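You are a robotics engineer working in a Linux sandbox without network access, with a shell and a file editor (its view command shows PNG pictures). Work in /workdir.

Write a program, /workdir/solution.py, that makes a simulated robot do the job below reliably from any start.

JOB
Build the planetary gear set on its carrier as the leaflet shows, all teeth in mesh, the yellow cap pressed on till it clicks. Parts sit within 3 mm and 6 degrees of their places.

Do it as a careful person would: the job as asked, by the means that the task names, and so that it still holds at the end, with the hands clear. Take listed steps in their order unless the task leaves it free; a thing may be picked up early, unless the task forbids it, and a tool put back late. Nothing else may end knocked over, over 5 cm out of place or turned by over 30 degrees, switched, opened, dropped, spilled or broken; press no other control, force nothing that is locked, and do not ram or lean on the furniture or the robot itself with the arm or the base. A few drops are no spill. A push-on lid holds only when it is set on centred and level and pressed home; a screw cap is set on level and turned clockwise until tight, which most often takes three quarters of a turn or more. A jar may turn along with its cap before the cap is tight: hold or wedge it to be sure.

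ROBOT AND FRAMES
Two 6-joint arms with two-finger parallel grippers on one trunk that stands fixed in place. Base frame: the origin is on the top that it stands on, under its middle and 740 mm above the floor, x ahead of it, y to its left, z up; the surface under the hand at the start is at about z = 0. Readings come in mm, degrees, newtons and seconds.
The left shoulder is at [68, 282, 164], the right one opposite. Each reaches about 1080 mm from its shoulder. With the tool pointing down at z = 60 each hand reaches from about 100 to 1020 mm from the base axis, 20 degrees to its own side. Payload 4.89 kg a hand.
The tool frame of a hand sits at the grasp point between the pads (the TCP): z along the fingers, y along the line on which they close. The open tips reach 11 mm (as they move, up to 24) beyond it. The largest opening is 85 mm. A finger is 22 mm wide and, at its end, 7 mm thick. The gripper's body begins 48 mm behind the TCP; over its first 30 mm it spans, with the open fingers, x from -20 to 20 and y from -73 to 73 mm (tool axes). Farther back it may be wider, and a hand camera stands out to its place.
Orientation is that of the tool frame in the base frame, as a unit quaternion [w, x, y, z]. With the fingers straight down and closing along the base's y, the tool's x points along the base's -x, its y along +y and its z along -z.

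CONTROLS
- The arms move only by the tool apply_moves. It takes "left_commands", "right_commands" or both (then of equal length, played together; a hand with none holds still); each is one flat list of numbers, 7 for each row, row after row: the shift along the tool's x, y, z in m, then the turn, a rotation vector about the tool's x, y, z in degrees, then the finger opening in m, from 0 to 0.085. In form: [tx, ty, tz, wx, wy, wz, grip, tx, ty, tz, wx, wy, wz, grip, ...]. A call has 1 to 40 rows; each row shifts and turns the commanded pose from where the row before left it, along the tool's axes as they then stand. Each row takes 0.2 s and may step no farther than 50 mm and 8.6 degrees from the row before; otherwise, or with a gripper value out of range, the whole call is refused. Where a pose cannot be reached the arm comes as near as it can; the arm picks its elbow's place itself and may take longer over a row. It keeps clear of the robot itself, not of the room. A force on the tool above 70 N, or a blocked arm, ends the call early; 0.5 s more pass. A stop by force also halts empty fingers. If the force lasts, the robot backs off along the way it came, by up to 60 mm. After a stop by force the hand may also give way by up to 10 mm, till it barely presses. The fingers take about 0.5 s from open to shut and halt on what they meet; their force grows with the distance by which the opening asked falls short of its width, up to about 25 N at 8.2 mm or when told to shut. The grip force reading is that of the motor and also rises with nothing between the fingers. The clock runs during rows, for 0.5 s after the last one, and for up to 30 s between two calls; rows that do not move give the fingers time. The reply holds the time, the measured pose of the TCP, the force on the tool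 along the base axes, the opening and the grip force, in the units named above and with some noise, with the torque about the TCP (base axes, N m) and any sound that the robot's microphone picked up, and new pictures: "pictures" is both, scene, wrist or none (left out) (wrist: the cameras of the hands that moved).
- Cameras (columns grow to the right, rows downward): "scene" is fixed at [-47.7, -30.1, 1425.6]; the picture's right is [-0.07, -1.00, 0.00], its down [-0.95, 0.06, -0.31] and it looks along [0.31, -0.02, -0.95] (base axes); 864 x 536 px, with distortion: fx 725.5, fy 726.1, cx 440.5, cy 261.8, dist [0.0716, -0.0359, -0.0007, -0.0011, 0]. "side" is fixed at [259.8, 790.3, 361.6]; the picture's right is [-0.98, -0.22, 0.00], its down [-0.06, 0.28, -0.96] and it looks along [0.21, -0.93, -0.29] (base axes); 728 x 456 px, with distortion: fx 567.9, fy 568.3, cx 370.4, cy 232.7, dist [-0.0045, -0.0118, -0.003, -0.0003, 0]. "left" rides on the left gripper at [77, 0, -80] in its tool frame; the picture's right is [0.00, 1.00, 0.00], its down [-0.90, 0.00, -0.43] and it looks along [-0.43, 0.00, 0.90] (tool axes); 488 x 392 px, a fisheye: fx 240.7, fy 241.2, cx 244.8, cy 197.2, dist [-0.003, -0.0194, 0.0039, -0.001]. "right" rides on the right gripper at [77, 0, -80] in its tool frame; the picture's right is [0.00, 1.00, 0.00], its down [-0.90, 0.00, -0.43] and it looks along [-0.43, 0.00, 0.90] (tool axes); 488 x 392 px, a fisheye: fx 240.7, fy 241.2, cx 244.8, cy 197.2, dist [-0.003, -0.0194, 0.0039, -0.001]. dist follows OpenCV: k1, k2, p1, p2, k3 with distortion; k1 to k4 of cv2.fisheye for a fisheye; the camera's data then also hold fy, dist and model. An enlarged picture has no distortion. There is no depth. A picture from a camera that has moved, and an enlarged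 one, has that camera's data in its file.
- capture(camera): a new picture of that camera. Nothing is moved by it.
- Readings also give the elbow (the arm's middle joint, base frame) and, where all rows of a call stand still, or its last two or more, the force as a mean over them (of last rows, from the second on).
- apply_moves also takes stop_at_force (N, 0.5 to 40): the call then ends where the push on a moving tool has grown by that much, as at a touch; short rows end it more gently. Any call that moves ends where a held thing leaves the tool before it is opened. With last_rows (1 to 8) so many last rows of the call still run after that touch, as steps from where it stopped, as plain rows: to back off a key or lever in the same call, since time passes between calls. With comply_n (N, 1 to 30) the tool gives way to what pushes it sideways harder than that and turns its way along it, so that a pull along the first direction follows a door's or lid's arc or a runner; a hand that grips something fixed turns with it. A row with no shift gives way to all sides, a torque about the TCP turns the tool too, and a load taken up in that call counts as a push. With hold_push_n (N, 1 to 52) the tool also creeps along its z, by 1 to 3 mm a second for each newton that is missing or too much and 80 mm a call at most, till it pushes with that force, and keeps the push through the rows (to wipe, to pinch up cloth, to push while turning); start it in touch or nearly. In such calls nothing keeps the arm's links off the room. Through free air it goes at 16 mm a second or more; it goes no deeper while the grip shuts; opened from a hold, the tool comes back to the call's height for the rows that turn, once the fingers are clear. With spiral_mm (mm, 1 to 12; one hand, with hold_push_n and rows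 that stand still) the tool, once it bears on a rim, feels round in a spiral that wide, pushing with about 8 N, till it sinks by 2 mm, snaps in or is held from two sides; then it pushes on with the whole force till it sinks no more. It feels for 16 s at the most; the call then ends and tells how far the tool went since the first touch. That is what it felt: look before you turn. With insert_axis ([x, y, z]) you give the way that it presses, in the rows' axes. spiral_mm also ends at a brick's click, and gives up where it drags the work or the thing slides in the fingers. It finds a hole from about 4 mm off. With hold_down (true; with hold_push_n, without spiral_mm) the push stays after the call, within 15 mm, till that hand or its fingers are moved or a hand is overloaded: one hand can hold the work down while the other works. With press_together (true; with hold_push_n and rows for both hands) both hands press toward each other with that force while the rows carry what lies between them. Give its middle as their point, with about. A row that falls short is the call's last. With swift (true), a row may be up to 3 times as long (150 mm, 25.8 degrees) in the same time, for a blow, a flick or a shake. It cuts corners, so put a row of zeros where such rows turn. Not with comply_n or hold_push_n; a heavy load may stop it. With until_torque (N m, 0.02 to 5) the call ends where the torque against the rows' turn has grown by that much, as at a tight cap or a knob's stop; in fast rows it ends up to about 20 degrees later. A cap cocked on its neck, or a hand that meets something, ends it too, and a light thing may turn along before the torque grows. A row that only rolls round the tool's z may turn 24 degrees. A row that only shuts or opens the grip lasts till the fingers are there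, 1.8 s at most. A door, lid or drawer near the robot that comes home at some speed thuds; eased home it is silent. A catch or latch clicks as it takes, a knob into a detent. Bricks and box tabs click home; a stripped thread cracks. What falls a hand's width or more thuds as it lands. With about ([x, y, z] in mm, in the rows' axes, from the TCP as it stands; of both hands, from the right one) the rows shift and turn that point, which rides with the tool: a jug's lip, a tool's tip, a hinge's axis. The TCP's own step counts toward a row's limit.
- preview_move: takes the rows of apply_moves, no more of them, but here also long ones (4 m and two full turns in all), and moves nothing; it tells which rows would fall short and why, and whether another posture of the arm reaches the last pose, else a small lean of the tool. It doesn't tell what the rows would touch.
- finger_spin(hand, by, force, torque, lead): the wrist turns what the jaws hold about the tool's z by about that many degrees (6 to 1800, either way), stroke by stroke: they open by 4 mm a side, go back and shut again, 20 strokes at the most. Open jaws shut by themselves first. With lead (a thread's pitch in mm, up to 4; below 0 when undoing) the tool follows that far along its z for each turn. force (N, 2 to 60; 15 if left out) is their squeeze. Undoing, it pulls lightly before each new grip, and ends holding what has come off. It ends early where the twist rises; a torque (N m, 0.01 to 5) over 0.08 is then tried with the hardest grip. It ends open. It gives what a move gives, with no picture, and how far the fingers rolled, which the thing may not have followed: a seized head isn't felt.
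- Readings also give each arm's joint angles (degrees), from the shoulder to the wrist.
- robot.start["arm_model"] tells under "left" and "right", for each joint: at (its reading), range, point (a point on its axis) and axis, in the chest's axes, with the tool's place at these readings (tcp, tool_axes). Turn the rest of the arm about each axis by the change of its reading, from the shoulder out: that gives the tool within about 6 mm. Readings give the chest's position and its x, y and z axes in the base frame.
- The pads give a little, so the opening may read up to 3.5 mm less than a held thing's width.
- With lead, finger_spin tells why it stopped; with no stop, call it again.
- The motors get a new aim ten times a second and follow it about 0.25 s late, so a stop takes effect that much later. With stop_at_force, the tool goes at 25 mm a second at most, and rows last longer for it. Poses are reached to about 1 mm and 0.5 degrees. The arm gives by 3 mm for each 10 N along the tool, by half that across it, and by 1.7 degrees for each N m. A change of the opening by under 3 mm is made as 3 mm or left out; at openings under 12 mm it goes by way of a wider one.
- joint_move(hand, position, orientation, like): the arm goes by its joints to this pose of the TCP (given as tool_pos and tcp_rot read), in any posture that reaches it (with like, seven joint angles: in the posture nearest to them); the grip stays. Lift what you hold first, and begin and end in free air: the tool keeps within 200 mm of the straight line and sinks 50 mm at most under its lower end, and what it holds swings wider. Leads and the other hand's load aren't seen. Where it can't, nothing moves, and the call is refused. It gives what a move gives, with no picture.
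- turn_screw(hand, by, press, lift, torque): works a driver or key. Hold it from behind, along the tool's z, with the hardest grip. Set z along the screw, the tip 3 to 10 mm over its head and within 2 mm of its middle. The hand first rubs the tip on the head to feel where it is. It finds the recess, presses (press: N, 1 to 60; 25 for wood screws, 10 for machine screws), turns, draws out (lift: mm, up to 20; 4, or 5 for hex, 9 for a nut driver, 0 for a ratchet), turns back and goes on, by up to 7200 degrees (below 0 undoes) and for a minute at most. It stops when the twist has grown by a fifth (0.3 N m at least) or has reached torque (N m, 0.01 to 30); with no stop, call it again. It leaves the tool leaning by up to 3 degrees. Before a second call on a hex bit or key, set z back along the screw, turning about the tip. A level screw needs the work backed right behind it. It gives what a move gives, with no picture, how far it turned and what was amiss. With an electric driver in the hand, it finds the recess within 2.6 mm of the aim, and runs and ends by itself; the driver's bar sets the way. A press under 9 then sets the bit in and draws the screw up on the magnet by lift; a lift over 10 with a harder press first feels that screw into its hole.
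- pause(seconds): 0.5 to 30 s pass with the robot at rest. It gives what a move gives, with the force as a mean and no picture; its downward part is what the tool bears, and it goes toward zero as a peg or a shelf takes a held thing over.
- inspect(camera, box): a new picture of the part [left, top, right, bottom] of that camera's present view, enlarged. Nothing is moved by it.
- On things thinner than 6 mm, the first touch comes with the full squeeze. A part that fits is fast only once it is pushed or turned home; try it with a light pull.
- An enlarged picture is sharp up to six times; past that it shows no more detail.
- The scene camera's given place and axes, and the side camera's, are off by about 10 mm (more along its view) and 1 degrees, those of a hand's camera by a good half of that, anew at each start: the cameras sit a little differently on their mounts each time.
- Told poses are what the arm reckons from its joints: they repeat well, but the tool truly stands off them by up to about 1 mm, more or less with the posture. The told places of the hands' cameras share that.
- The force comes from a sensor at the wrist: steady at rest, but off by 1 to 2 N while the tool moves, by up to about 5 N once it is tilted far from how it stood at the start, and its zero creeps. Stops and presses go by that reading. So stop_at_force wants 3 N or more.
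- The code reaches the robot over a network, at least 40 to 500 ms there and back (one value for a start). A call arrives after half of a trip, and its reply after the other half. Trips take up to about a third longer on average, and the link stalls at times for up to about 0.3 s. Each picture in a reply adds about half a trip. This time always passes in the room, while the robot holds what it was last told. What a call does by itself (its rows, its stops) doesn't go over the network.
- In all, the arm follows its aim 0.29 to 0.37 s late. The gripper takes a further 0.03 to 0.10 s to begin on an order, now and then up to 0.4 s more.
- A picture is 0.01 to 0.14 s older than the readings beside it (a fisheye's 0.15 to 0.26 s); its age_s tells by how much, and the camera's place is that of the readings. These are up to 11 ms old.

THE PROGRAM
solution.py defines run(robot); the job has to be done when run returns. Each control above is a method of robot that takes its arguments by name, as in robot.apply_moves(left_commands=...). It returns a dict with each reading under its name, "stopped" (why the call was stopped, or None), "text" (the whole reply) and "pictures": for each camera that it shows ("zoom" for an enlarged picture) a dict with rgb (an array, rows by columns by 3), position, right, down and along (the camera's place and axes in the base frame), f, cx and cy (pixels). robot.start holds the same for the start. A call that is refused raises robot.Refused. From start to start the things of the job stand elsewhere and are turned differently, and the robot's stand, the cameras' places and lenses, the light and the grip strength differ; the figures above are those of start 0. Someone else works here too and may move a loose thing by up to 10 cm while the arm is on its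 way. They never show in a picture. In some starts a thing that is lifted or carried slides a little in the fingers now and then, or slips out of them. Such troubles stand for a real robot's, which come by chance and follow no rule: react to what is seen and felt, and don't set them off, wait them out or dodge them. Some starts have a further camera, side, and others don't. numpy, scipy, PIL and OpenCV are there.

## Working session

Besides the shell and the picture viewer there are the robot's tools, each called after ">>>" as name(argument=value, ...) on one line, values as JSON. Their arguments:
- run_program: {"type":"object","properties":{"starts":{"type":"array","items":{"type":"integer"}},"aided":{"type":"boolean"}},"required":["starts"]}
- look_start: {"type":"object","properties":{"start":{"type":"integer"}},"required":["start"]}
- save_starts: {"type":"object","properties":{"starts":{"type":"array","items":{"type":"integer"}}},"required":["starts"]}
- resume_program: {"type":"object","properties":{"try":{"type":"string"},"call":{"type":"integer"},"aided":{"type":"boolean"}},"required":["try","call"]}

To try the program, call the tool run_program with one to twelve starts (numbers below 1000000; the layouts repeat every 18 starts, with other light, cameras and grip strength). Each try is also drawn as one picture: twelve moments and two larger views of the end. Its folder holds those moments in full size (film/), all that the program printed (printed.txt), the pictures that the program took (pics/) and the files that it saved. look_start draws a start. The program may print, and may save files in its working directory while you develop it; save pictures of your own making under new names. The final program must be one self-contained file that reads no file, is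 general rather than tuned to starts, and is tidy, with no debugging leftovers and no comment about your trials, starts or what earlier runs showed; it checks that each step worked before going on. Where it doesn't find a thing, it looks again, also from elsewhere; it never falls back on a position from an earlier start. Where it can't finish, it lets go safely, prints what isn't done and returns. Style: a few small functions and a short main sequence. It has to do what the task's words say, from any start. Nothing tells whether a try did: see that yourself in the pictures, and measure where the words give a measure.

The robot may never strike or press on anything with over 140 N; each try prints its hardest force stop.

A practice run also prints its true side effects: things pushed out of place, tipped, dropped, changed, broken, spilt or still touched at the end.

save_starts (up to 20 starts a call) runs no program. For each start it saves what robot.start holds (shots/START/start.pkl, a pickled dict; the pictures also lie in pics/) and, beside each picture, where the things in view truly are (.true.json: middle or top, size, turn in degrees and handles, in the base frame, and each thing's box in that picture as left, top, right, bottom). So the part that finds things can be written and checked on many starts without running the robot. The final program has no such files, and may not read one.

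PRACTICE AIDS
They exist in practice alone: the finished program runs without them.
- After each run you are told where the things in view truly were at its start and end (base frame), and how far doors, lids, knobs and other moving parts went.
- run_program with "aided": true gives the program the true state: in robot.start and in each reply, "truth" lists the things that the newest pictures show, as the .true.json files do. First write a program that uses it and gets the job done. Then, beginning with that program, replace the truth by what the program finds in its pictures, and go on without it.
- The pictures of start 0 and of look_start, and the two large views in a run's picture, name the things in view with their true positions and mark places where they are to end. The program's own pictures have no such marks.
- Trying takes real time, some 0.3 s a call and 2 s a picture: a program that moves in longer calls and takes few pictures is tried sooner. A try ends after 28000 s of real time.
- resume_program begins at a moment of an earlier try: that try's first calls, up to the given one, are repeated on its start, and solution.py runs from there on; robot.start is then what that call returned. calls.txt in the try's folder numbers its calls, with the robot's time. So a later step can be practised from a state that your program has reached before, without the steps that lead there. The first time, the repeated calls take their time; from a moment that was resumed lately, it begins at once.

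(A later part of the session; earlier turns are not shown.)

```bash
cd /workdir && cmp solution.py /tmp/solution_036.py && echo same && wc -l solution.py && ls runs | tail -15 && ls runs/036_start400 && ls runs/036_start400/film && ls runs/036_start400/pics | tail -6
```

```text
same
1539 solution.py
033_start323
034_start313
035_start316
036_start400
036_start401
036_start402
036_start403
036_start404
036_start405
036_start406
036_start407
036_start408
036_start409
036_start410
036_start411
calls.txt
film
film.png
pics
printed.txt
solution.py
00_0s.png
01_28s.png
02_86s.png
03_143s.png
04_231s.png
05_289s.png
06_362s.png
07_451s.png
08_559s.png
09_729s.png
10_909s.png
11_1098s.png
597_zoom.json
597_zoom.png
605_zoom.json
605_zoom.png
607_zoom.json
607_zoom.png
```

```bash
cd /workdir && cat mont.py; for s in 400 401 402 403 404 405 406 407 408 409 410 411; do echo "== $s"; tail -n 4 runs/036_start$s/printed.txt; done
```

```text
import cv2,sys,numpy as np
def mont(files,cols,out,w=None,labels=None):
    ims=[cv2.imread(f) if isinstance(f,str) else f for f in files]
    if w: ims=[cv2.resize(i,(w,int(i.shape[0]*w/i.shape[1])),interpolation=cv2.INTER_AREA if i.shape[1]>w else cv2.INTER_CUBIC) for i in ims]
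    H=max(i.shape[0] for i in ims);W=max(i.shape[1] for i in ims)
    rows=(len(ims)+cols-1)//cols
    M=np.zeros((rows*H,cols*W,3),np.uint8)
    for k,i in enumerate(ims):
        r,c=divmod(k,cols);M[r*H:r*H+i.shape[0],c*W:c*W+i.shape[1]]=i
        if labels: cv2.putText(M,str(labels[k]),(c*W+4,r*H+16),0,0.55,(0,0,255),2)
    cv2.imwrite(out,M)
if __name__=='__main__':
    mont(sys.argv[4:],int(sys.argv[2]),sys.argv[1],int(sys.argv[3]) or None)
== 400
Looking again: the sun gear is not where it was.
The gear set is built.
== 401
The gear set is built.
== 402
Looking again: the bearing is not in its place.
Setback: the bearing slipped out of the fingers.
Looking again: the bearing is not in its place.
The gear set is built.
== 403
Looking again: the planet gear is not where it was.
Looking again: the planet gear is not where it was.
The gear set is built.
== 404
The gear set is built.
== 405
Looking again: the fingers did not get hold of the ring gear.
Looking again: the bearing is not where it was.
The gear set is built.
== 406
Setback: the planet gear slipped out of the fingers.
Looking again: the planet gear is not in its place.
Setback: the bearing slipped out of the fingers.
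The gear set is built.
== 407
Looking again: the bush is not where it was.
The gear set is built.
== 408
Setback: the planet gear slipped out of the fingers.
Looking again: the planet gear is not in its place.
Looking again: the planet gear is not where it was.
The gear set is built.
== 409
Looking again: the fingers did not get hold of the bush.
The gear set is built.
== 410
The gear set is built.
== 411
Looking again: the bush is not where it was.
Looking again: the bearing is not where it was.
Looking again: the fingers did not get hold of the cap.
The gear set is built.
```

```bash
cd /workdir && F=""; for s in 400 401 402 403 404 405 406 407 408 409 410 411; do F="$F runs/036_start$s/pics/$(ls runs/036_start$s/pics | grep 'zoom.png' | sort -n | tail -1)"; done; echo $F; python3 mont.py v/b.png 4 400 $F
```

```text
runs/036_start400/pics/607_zoom.png runs/036_start401/pics/519_zoom.png runs/036_start402/pics/644_zoom.png runs/036_start403/pics/736_zoom.png runs/036_start404/pics/519_zoom.png runs/036_start405/pics/587_zoom.png runs/036_start406/pics/616_zoom.png runs/036_start407/pics/557_zoom.png runs/036_start408/pics/714_zoom.png runs/036_start409/pics/560_zoom.png runs/036_start410/pics/521_zoom.png runs/036_start411/pics/655_zoom.png
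```

View /workdir/v/b.png

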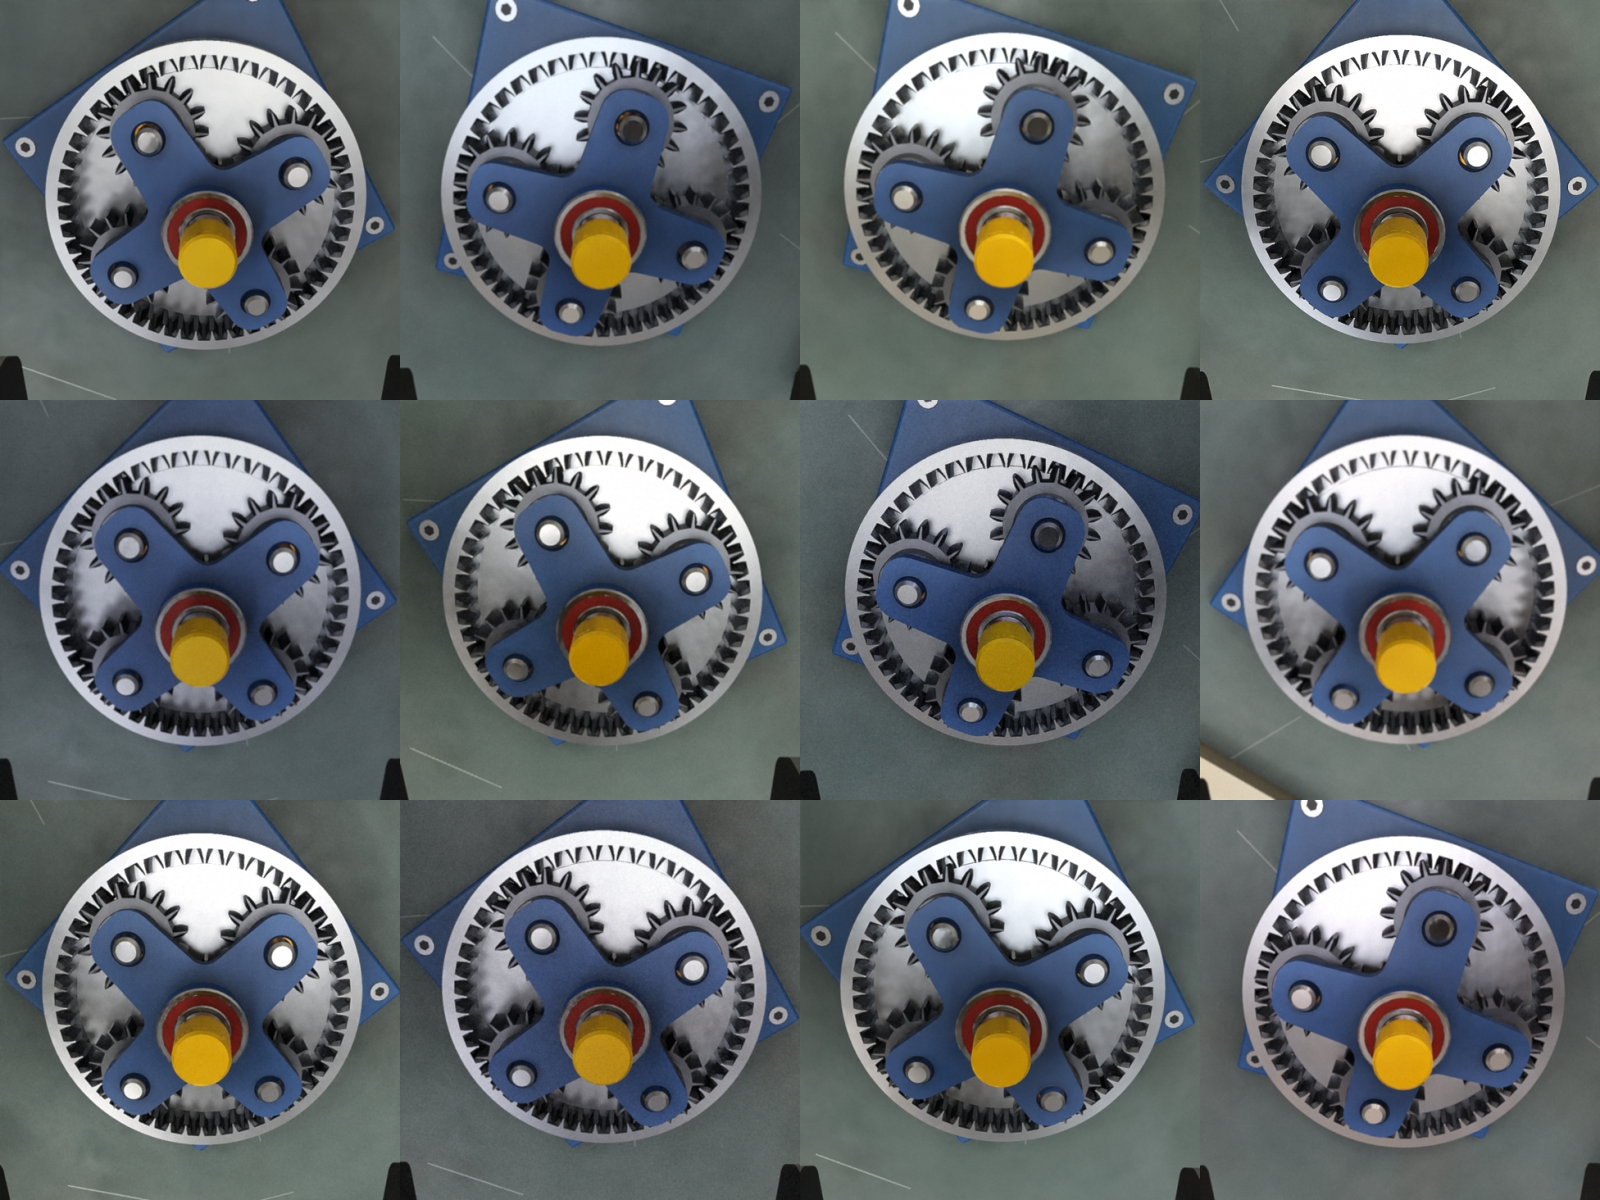

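>>> run_program(starts=[412,413,414,415,416,417])

```text
start 412: the program ran to its end; ended at 908 s after 514 calls; force stops 0; side effects: none; picture: runs/037_start412/film.png
truly, at the start (base frame, mm): planet pin middle [427.0, 346.0, 26.0], turned -90.0 degrees; flanged bush middle [213.0, 102.0, 12.0], turned 123.0 degrees; planet gear middle [528.0, -51.0, 11.0], turned -180.0 degrees; planet pin middle [427.0, 292.0, 26.0], turned -90.0 degrees; flanged bush middle [541.0, 179.0, 12.0], turned -28.0 degrees; planet gear middle [308.0, -129.0, 11.0], turned 130.0 degrees; planet pin middle [427.0, 238.0, 26.0], turned -90.0 degrees; flanged bush middle [538.0, 234.0, 12.0], turned -57.0 degrees; planet gear middle [520.0, 63.0, 11.0], turned -141.0 degrees; planet pin middle [427.0, 184.0, 26.0], turned -90.0 degrees; flanged bush middle [283.0, 54.0, 12.0], turned -90.0 degrees; planet gear middle [143.0, 31.0, 11.0], turned 20.0 degrees; ring gear middle [210.0, -307.0, 9.0], turned 105.0 degrees; sun gear middle [218.0, 41.0, 36.0], turned -153.0 degrees; carrier plate middle [470.0, -190.0, 13.0], turned -90.0 degrees; ball bearing middle [250.0, 264.0, 12.0], turned 20.0 degrees
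truly, at the end (base frame, mm): planet pin middle [385.0, -40.0, 46.0], turned -136.0 degrees; flanged bush middle [385.0, 39.0, 46.0], turned 137.0 degrees; planet gear middle [385.0, 39.0, 48.0], turned -171.0 degrees; planet pin middle [345.0, -1.0, 46.0], turned -121.0 degrees; flanged bush middle [345.0, 0.0, 46.0], turned -58.0 degrees; planet gear middle [346.0, 0.0, 48.0], turned 145.0 degrees; planet pin middle [385.0, 39.0, 46.0], turned -101.0 degrees; flanged bush middle [385.0, -41.0, 46.0], turned -87.0 degrees; planet gear middle [425.0, -1.0, 48.0], turned -147.0 degrees; planet pin middle [425.0, 0.0, 46.0], turned -104.0 degrees; flanged bush middle [425.0, 0.0, 46.0], turned -105.0 degrees; planet gear middle [385.0, -41.0, 48.0], turned 10.0 degrees; ring gear middle [385.0, 0.0, 39.0], turned 135.0 degrees; sun gear middle [385.0, 0.0, 60.0], turned -134.0 degrees; carrier plate middle [385.0, 0.0, 62.0], turned -90.0 degrees; ball bearing middle [385.0, 0.0, 70.0], turned -11.0 degrees
Looking again: the bearing is not where it was.
The gear set is built.

start 413: the program ran to its end; ended at 950 s after 509 calls; force stops 0; side effects: none; picture: runs/037_start413/film.png
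truly, at the start (base frame, mm): planet pin middle [427.0, 246.0, 26.0], turned -90.0 degrees; flanged bush middle [506.0, 285.0, 12.0], turned -117.0 degrees; planet gear middle [124.0, -92.0, 11.0], turned -91.0 degrees; planet pin middle [427.0, 192.0, 26.0], turned -90.0 degrees; flanged bush middle [468.0, 20.0, 12.0], turned 129.0 degrees; planet gear middle [317.0, -248.0, 11.0], turned 27.0 degrees; planet pin middle [427.0, 138.0, 26.0], turned -90.0 degrees; flanged bush middle [484.0, 102.0, 12.0], turned 172.0 degrees; planet gear middle [191.0, -231.0, 11.0], turned -41.0 degrees; planet pin middle [427.0, 84.0, 26.0], turned -90.0 degrees; flanged bush middle [247.0, -51.0, 12.0], turned -141.0 degrees; planet gear middle [554.0, -198.0, 11.0], turned 89.0 degrees; ring gear middle [325.0, -481.0, 14.0], turned 163.0 degrees; sun gear middle [146.0, -29.0, 36.0], turned -8.0 degrees; carrier plate middle [465.0, -291.0, 13.0], turned -88.0 degrees; ball bearing middle [325.0, 162.0, 17.0], turned -95.0 degrees
truly, at the end (base frame, mm): planet pin middle [385.0, -140.0, 46.0], turned -121.0 degrees; flanged bush middle [385.0, -140.0, 46.0], turned -163.0 degrees; planet gear middle [385.0, -140.0, 48.0], turned -122.0 degrees; planet pin middle [345.0, -100.0, 46.0], turned -124.0 degrees; flanged bush middle [425.0, -100.0, 46.0], turned 108.0 degrees; planet gear middle [385.0, -60.0, 48.0], turned 35.0 degrees; planet pin middle [385.0, -60.0, 46.0], turned -120.0 degrees; flanged bush middle [345.0, -100.0, 46.0], turned 112.0 degrees; planet gear middle [345.0, -100.0, 48.0], turned -54.0 degrees; planet pin middle [425.0, -100.0, 46.0], turned -102.0 degrees; flanged bush middle [385.0, -60.0, 46.0], turned -156.0 degrees; planet gear middle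 [426.0, -100.0, 48.0], turned 102.0 degrees; ring gear middle [385.0, -100.0, 39.0], turned -135.0 degrees; sun gear middle [385.0, -100.0, 60.0], turned -46.0 degrees; carrier plate middle [385.0, -99.0, 62.0], turned -90.0 degrees; ball bearing middle [385.0, -100.0, 70.0], turned -95.0 degrees
Looking again: the ring gear is not where it was.
The gear set is built.

start 414: the program ran to its end; ended at 820 s after 477 calls; force stops 0; side effects: none; picture: runs/037_start414/film.png
truly, at the start (base frame, mm): planet pin middle [427.0, 246.0, 26.0], turned -90.0 degrees; flanged bush middle [403.0, 299.0, 12.0], turned 151.0 degrees; planet gear middle [501.0, -105.0, 11.0], turned 164.0 degrees; planet pin middle [427.0, 192.0, 26.0], turned -90.0 degrees; flanged bush middle [514.0, 27.0, 12.0], turned -74.0 degrees; planet gear middle [228.0, -132.0, 11.0], turned -2.0 degrees; planet pin middle [427.0, 138.0, 26.0], turned -90.0 degrees; flanged bush middle [181.0, 25.0, 12.0], turned 95.0 degrees; planet gear middle [313.0, -348.0, 11.0], turned -140.0 degrees; planet pin middle [427.0, 84.0, 26.0], turned -90.0 degrees; flanged bush middle [248.0, 62.0, 12.0], turned -112.0 degrees; planet gear middle [258.0, -1.0, 11.0], turned -165.0 degrees; ring gear middle [366.0, -514.0, 11.0], turned -146.0 degrees; sun gear middle [193.0, 148.0, 36.0], turned 118.0 degrees; carrier plate middle [468.0, -284.0, 13.0], turned -100.0 degrees; ball bearing middle [503.0, -40.0, 5.0], turned 11.0 degrees
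truly, at the end (base frame, mm): planet pin middle [385.0, -140.0, 46.0], turned -123.0 degrees; flanged bush middle [385.0, -141.0, 46.0], turned 119.0 degrees; planet gear middle [425.0, -101.0, 48.0], turned 166.0 degrees; planet pin middle [345.0, -100.0, 46.0], turned -122.0 degrees; flanged bush middle [425.0, -101.0, 46.0], turned -89.0 degrees; planet gear middle [345.0, -100.0, 48.0], turned -11.0 degrees; planet pin middle [386.0, -60.0, 46.0], turned -103.0 degrees; flanged bush middle [345.0, -100.0, 46.0], turned 111.0 degrees; planet gear middle [385.0, -141.0, 48.0], turned -124.0 degrees; planet pin middle [425.0, -100.0, 46.0], turned -105.0 degrees; flanged bush middle [386.0, -60.0, 46.0], turned -96.0 degrees; planet gear middle [386.0, -60.0, 48.0], turned -169.0 degrees; ring gear middle [385.0, -101.0, 39.0], turned -98.0 degrees; sun gear middle [385.0, -100.0, 60.0], turned 113.0 degrees; carrier plate middle [386.0, -100.0, 62.0], turned -91.0 degrees; ball bearing middle [386.0, -100.0, 70.0], turned 10.0 degrees
The gear set is built.

start 415: the program ran to its end; ended at 1153 s after 562 calls; force stops 0; side effects: none; picture: runs/037_start415/film.png
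truly, at the start (base frame, mm): planet pin middle [427.0, 396.0, 26.0], turned -90.0 degrees; flanged bush middle [531.0, 298.0, 12.0], turned -1.0 degrees; planet gear middle [311.0, -107.0, 11.0], turned 170.0 degrees; planet pin middle [427.0, 342.0, 26.0], turned -90.0 degrees; flanged bush middle [362.0, 363.0, 24.0], turned 80.0 degrees; planet gear middle [206.0, 53.0, 11.0], turned 136.0 degrees; planet pin middle [427.0, 288.0, 26.0], turned -90.0 degrees; flanged bush middle [213.0, 364.0, 12.0], turned 51.0 degrees; planet gear middle [294.0, 169.0, 11.0], turned 165.0 degrees; planet pin middle [427.0, 234.0, 26.0], turned -90.0 degrees; flanged bush middle [219.0, 180.0, 12.0], turned -131.0 degrees; planet gear middle [137.0, -72.0, 11.0], turned 80.0 degrees; ring gear middle [382.0, -374.0, 11.0], turned 71.0 degrees; sun gear middle [175.0, 256.0, 36.0], turned 22.0 degrees; carrier plate middle [470.0, -140.0, 13.0], turned -90.0 degrees; ball bearing middle [272.0, 348.0, 17.0], turned 135.0 degrees
truly, at the end (base frame, mm): planet pin middle [385.0, 10.0, 46.0], turned -134.0 degrees; flanged bush middle [385.0, 90.0, 46.0], turned -23.0 degrees; planet gear middle [345.0, 50.0, 48.0], turned 167.0 degrees; planet pin middle [345.0, 50.0, 46.0], turned -135.0 degrees; flanged bush middle [345.0, 50.0, 46.0], turned 35.0 degrees; planet gear middle [385.0, 90.0, 48.0], turned 167.0 degrees; planet pin middle [385.0, 90.0, 46.0], turned -120.0 degrees; flanged bush middle [385.0, 10.0, 46.0], turned 21.0 degrees; planet gear middle [425.0, 50.0, 48.0], turned 167.0 degrees; planet pin middle [425.0, 50.0, 46.0], turned -103.0 degrees; flanged bush middle [425.0, 50.0, 46.0], turned -133.0 degrees; planet gear middle [386.0, 10.0, 48.0],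 turned 55.0 degrees; ring gear middle [385.0, 50.0, 39.0], turned 90.0 degrees; sun gear middle [385.0, 50.0, 60.0], turned 25.0 degrees; carrier plate middle [385.0, 50.0, 62.0], turned -90.0 degrees; ball bearing middle [385.0, 50.0, 70.0], turned 120.0 degrees
Looking again: the fingers did not get hold of the bush.
Setback: the carrier plate slipped out of the fingers.
Looking again: the carrier plate is not in its place.
The gear set is built.

start 416: the program ran to its end; ended at 1396 s after 656 calls; force stops 0; side effects: none; picture: runs/037_start416/film.png
truly, at the start (base frame, mm): planet pin middle [427.0, 346.0, 26.0], turned -90.0 degrees; flanged bush middle [463.0, 235.0, 24.0], turned -77.0 degrees; planet gear middle [207.0, -117.0, 11.0], turned 66.0 degrees; planet pin middle [427.0, 292.0, 26.0], turned -90.0 degrees; flanged bush middle [333.0, 408.0, 9.0], turned 4.0 degrees; planet gear middle [302.0, -232.0, 11.0], turned -160.0 degrees; planet pin middle [427.0, 238.0, 26.0], turned -90.0 degrees; flanged bush middle [505.0, 390.0, 12.0], turned 94.0 degrees; planet gear middle [506.0, -9.0, 11.0], turned 150.0 degrees; planet pin middle [427.0, 184.0, 26.0], turned -90.0 degrees; flanged bush middle [239.0, -18.0, 12.0], turned 132.0 degrees; planet gear middle [614.0, -241.0, 11.0], turned -158.0 degrees; ring gear middle [301.0, -434.0, 9.0], turned 174.0 degrees; sun gear middle [449.0, 402.0, 36.0], turned -35.0 degrees; carrier plate middle [470.0, -190.0, 13.0], turned -90.0 degrees; ball bearing middle [524.0, 89.0, 5.0], turned -164.0 degrees
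truly, at the end (base frame, mm): planet pin middle [385.0, -40.0, 46.0], turned -139.0 degrees; flanged bush middle [385.0, -41.0, 46.0], turned -109.0 degrees; planet gear middle [385.0, 39.0, 48.0], turned 55.0 degrees; planet pin middle [345.0, 0.0, 46.0], turned -124.0 degrees; flanged bush middle [345.0, -1.0, 46.0], turned -65.0 degrees; planet gear middle [345.0, -1.0, 48.0], turned -146.0 degrees; planet pin middle [385.0, 40.0, 46.0], turned -122.0 degrees; flanged bush middle [385.0, 40.0, 46.0], turned 50.0 degrees; planet gear middle [425.0, 0.0, 48.0], turned 146.0 degrees; planet pin middle [425.0, 0.0, 46.0], turned -105.0 degrees; flanged bush middle [425.0, 0.0, 46.0], turned 116.0 degrees; planet gear middle [385.0, -41.0, 48.0], turned -124.0 degrees; ring gear middle [385.0, 0.0, 39.0], turned -127.0 degrees; sun gear middle [385.0, 0.0, 60.0], turned -89.0 degrees; carrier plate middle [386.0, -1.0, 62.0], turned -90.0 degrees; ball bearing middle [385.0, 0.0, 70.0], turned -170.0 degrees
Setback: the pin slipped out of the fingers.
Looking again: the pin is not in its place.
Looking again: the bush is not where it was.
Setback: the bush slipped out of the fingers.
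Looking again: the bush is not in its place.
Looking again: the bearing is not where it was.
The gear set is built.

start 417: the program ran to its end; ended at 908 s after 523 calls; force stops 0; side effects: none; picture: runs/037_start417/film.png
truly, at the start (base frame, mm): planet pin middle [427.0, 446.0, 26.0], turned -90.0 degrees; flanged bush middle [202.0, 258.0, 12.0], turned -147.0 degrees; planet gear middle [251.0, 58.0, 11.0], turned -42.0 degrees; planet pin middle [427.0, 392.0, 26.0], turned -90.0 degrees; flanged bush middle [491.0, 425.0, 12.0], turned -47.0 degrees; planet gear middle [249.0, 138.0, 11.0], turned 161.0 degrees; planet pin middle [427.0, 338.0, 26.0], turned -90.0 degrees; flanged bush middle [546.0, 200.0, 12.0], turned 86.0 degrees; planet gear middle [412.0, -361.0, 11.0], turned -71.0 degrees; planet pin middle [427.0, 284.0, 26.0], turned -90.0 degrees; flanged bush middle [205.0, 392.0, 12.0], turned -77.0 degrees; planet gear middle [127.0, -60.0, 11.0], turned 176.0 degrees; ring gear middle [199.0, -257.0, 9.0], turned -85.0 degrees; sun gear middle [521.0, 507.0, 36.0], turned 142.0 degrees; carrier plate middle [472.0, -92.0, 13.0], turned -89.0 degrees; ball bearing middle [333.0, 316.0, 17.0], turned 147.0 degrees
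truly, at the end (base frame, mm): planet pin middle [385.0, 60.0, 46.0], turned -148.0 degrees; flanged bush middle [385.0, 140.0, 46.0], turned -133.0 degrees; planet gear middle [426.0, 100.0, 48.0], turned -33.0 degrees; planet pin middle [345.0, 100.0, 46.0], turned -135.0 degrees; flanged bush middle [385.0, 59.0, 46.0], turned -106.0 degrees; planet gear middle [385.0, 140.0, 48.0], turned 167.0 degrees; planet pin middle [385.0, 140.0, 46.0], turned -121.0 degrees; flanged bush middle [426.0, 100.0, 46.0], turned 67.0 degrees; planet gear middle [386.0, 59.0, 48.0], turned -35.0 degrees; planet pin middle [425.0, 100.0, 46.0], turned -126.0 degrees; flanged bush middle [345.0, 100.0, 46.0], turned -123.0 degrees; planet gear middle [346.0, 100.0, 48.0], turned 167.0 degrees; ring gear middle [386.0, 100.0, 39.0], turned -45.0 degrees; sun gear middle [385.0, 100.0, 60.0], turned 91.0 degrees; carrier plate middle [385.0, 100.0, 62.0], turned -90.0 degrees; ball bearing middle [385.0, 100.0, 70.0], turned 117.0 degrees
Setback: the planet gear slipped out of the fingers.
Looking again: the planet gear is not in its place.
The gear set is built.
```

```bash
cd /workdir && F=""; for s in 412 413 414 415 416 417; do F="$F runs/037_start$s/pics/$(ls runs/037_start$s/pics | grep 'zoom.png' | sort -n | tail -1)"; done; python3 mont.py v/c.png 3 450 $F; cmp solution.py runs/037_start412/solution.py && cmp solution.py runs/036_start400/solution.py && echo identical; grep -n "open(\|#dev\|pickle\|truth\|imwrite\|imread" solution.py
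```

```text
identical
```

View /workdir/v/c.png

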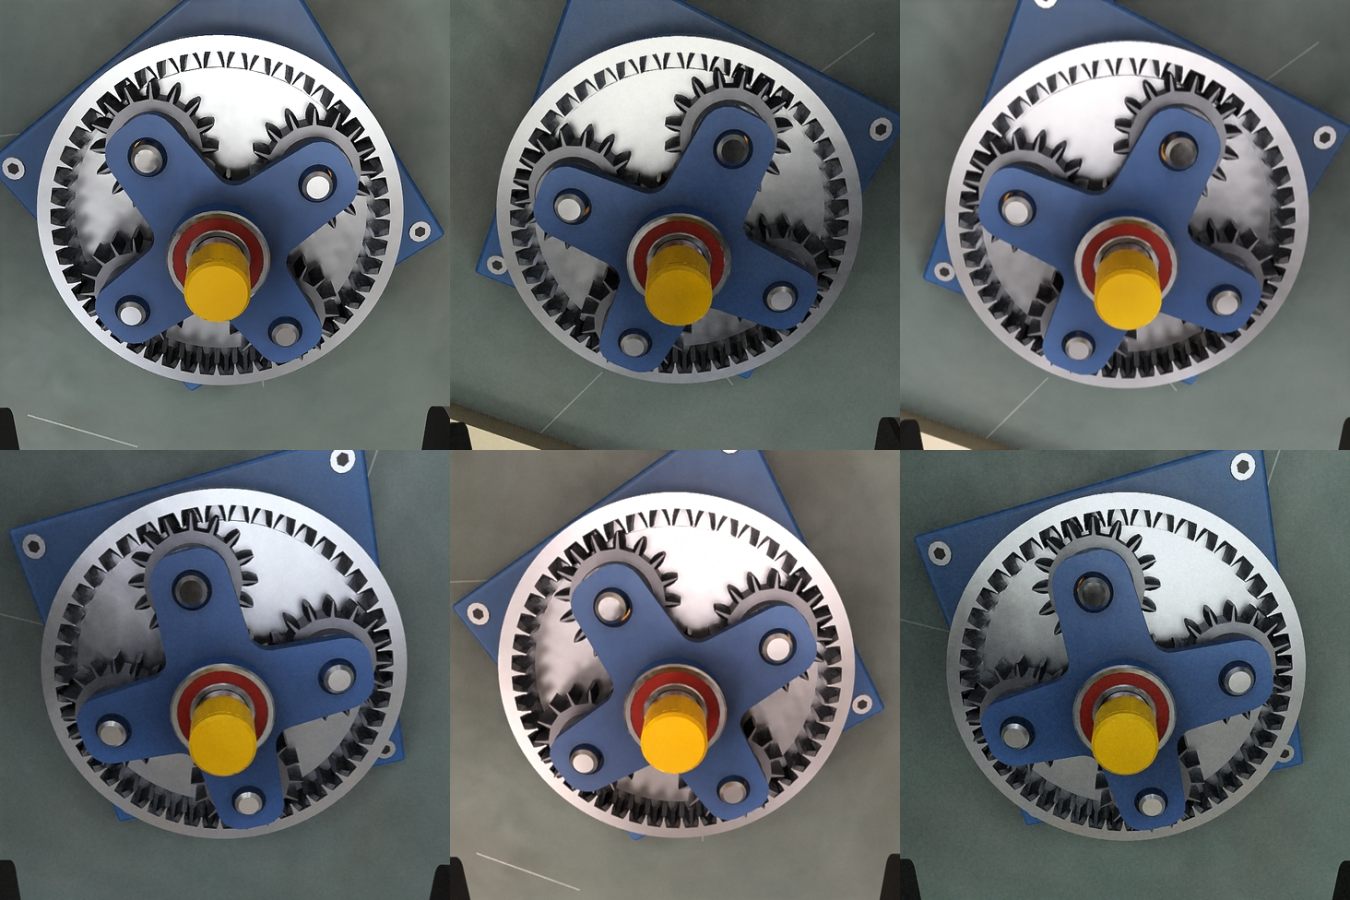

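View /workdir/runs/037_start416/film.png

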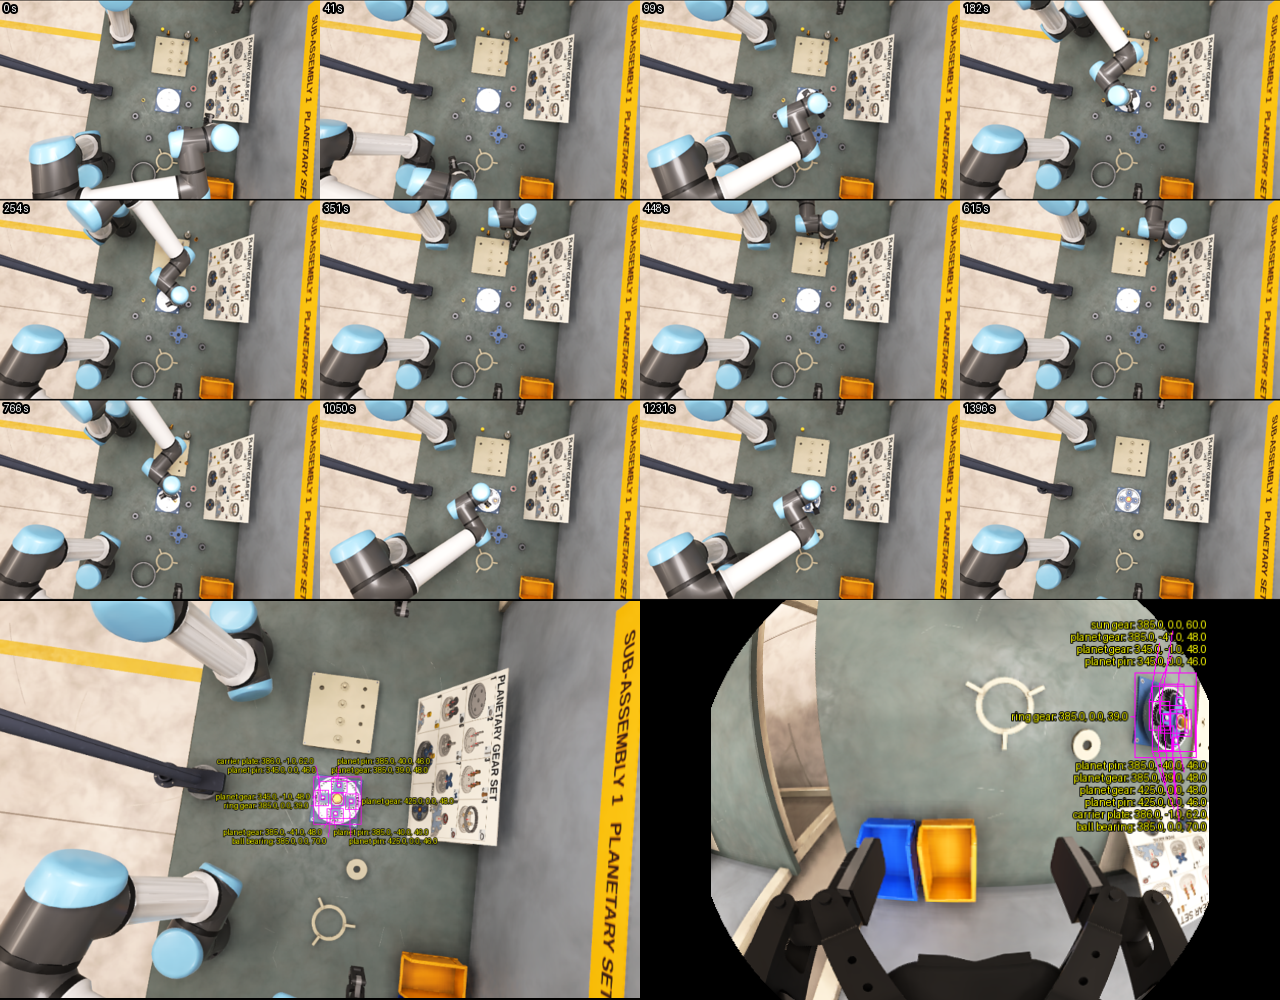

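```bash
cd /workdir && for p in "slipped out" "did not get hold" "not where it was" "gear set is built"; do echo "$p: $(cat runs/036_start4*/printed.txt runs/037_start4*/printed.txt | grep -c "$p") times in $(grep -l "$p" runs/036_start4*/printed.txt runs/037_start4*/printed.txt | wc -l) tries"; done; cat runs/036_start4*/printed.txt runs/037_start4*/printed.txt | sed 's/the [a-z ]* \(slipped\|is not\)/the X \1/; s/hold of the .*/hold of X/' | sort | uniq -c
```

```text
slipped out: 9 times in 6 tries
did not get hold: 7 times in 7 tries
not where it was: 12 times in 9 tries
gear set is built: 18 times in 18 tries
      8 Looking again: the X is not in its place.
     12 Looking again: the X is not where it was.
      7 Looking again: the fingers did not get hold of X
      9 Setback: the X slipped out of the fingers.
     18 The gear set is built.
```

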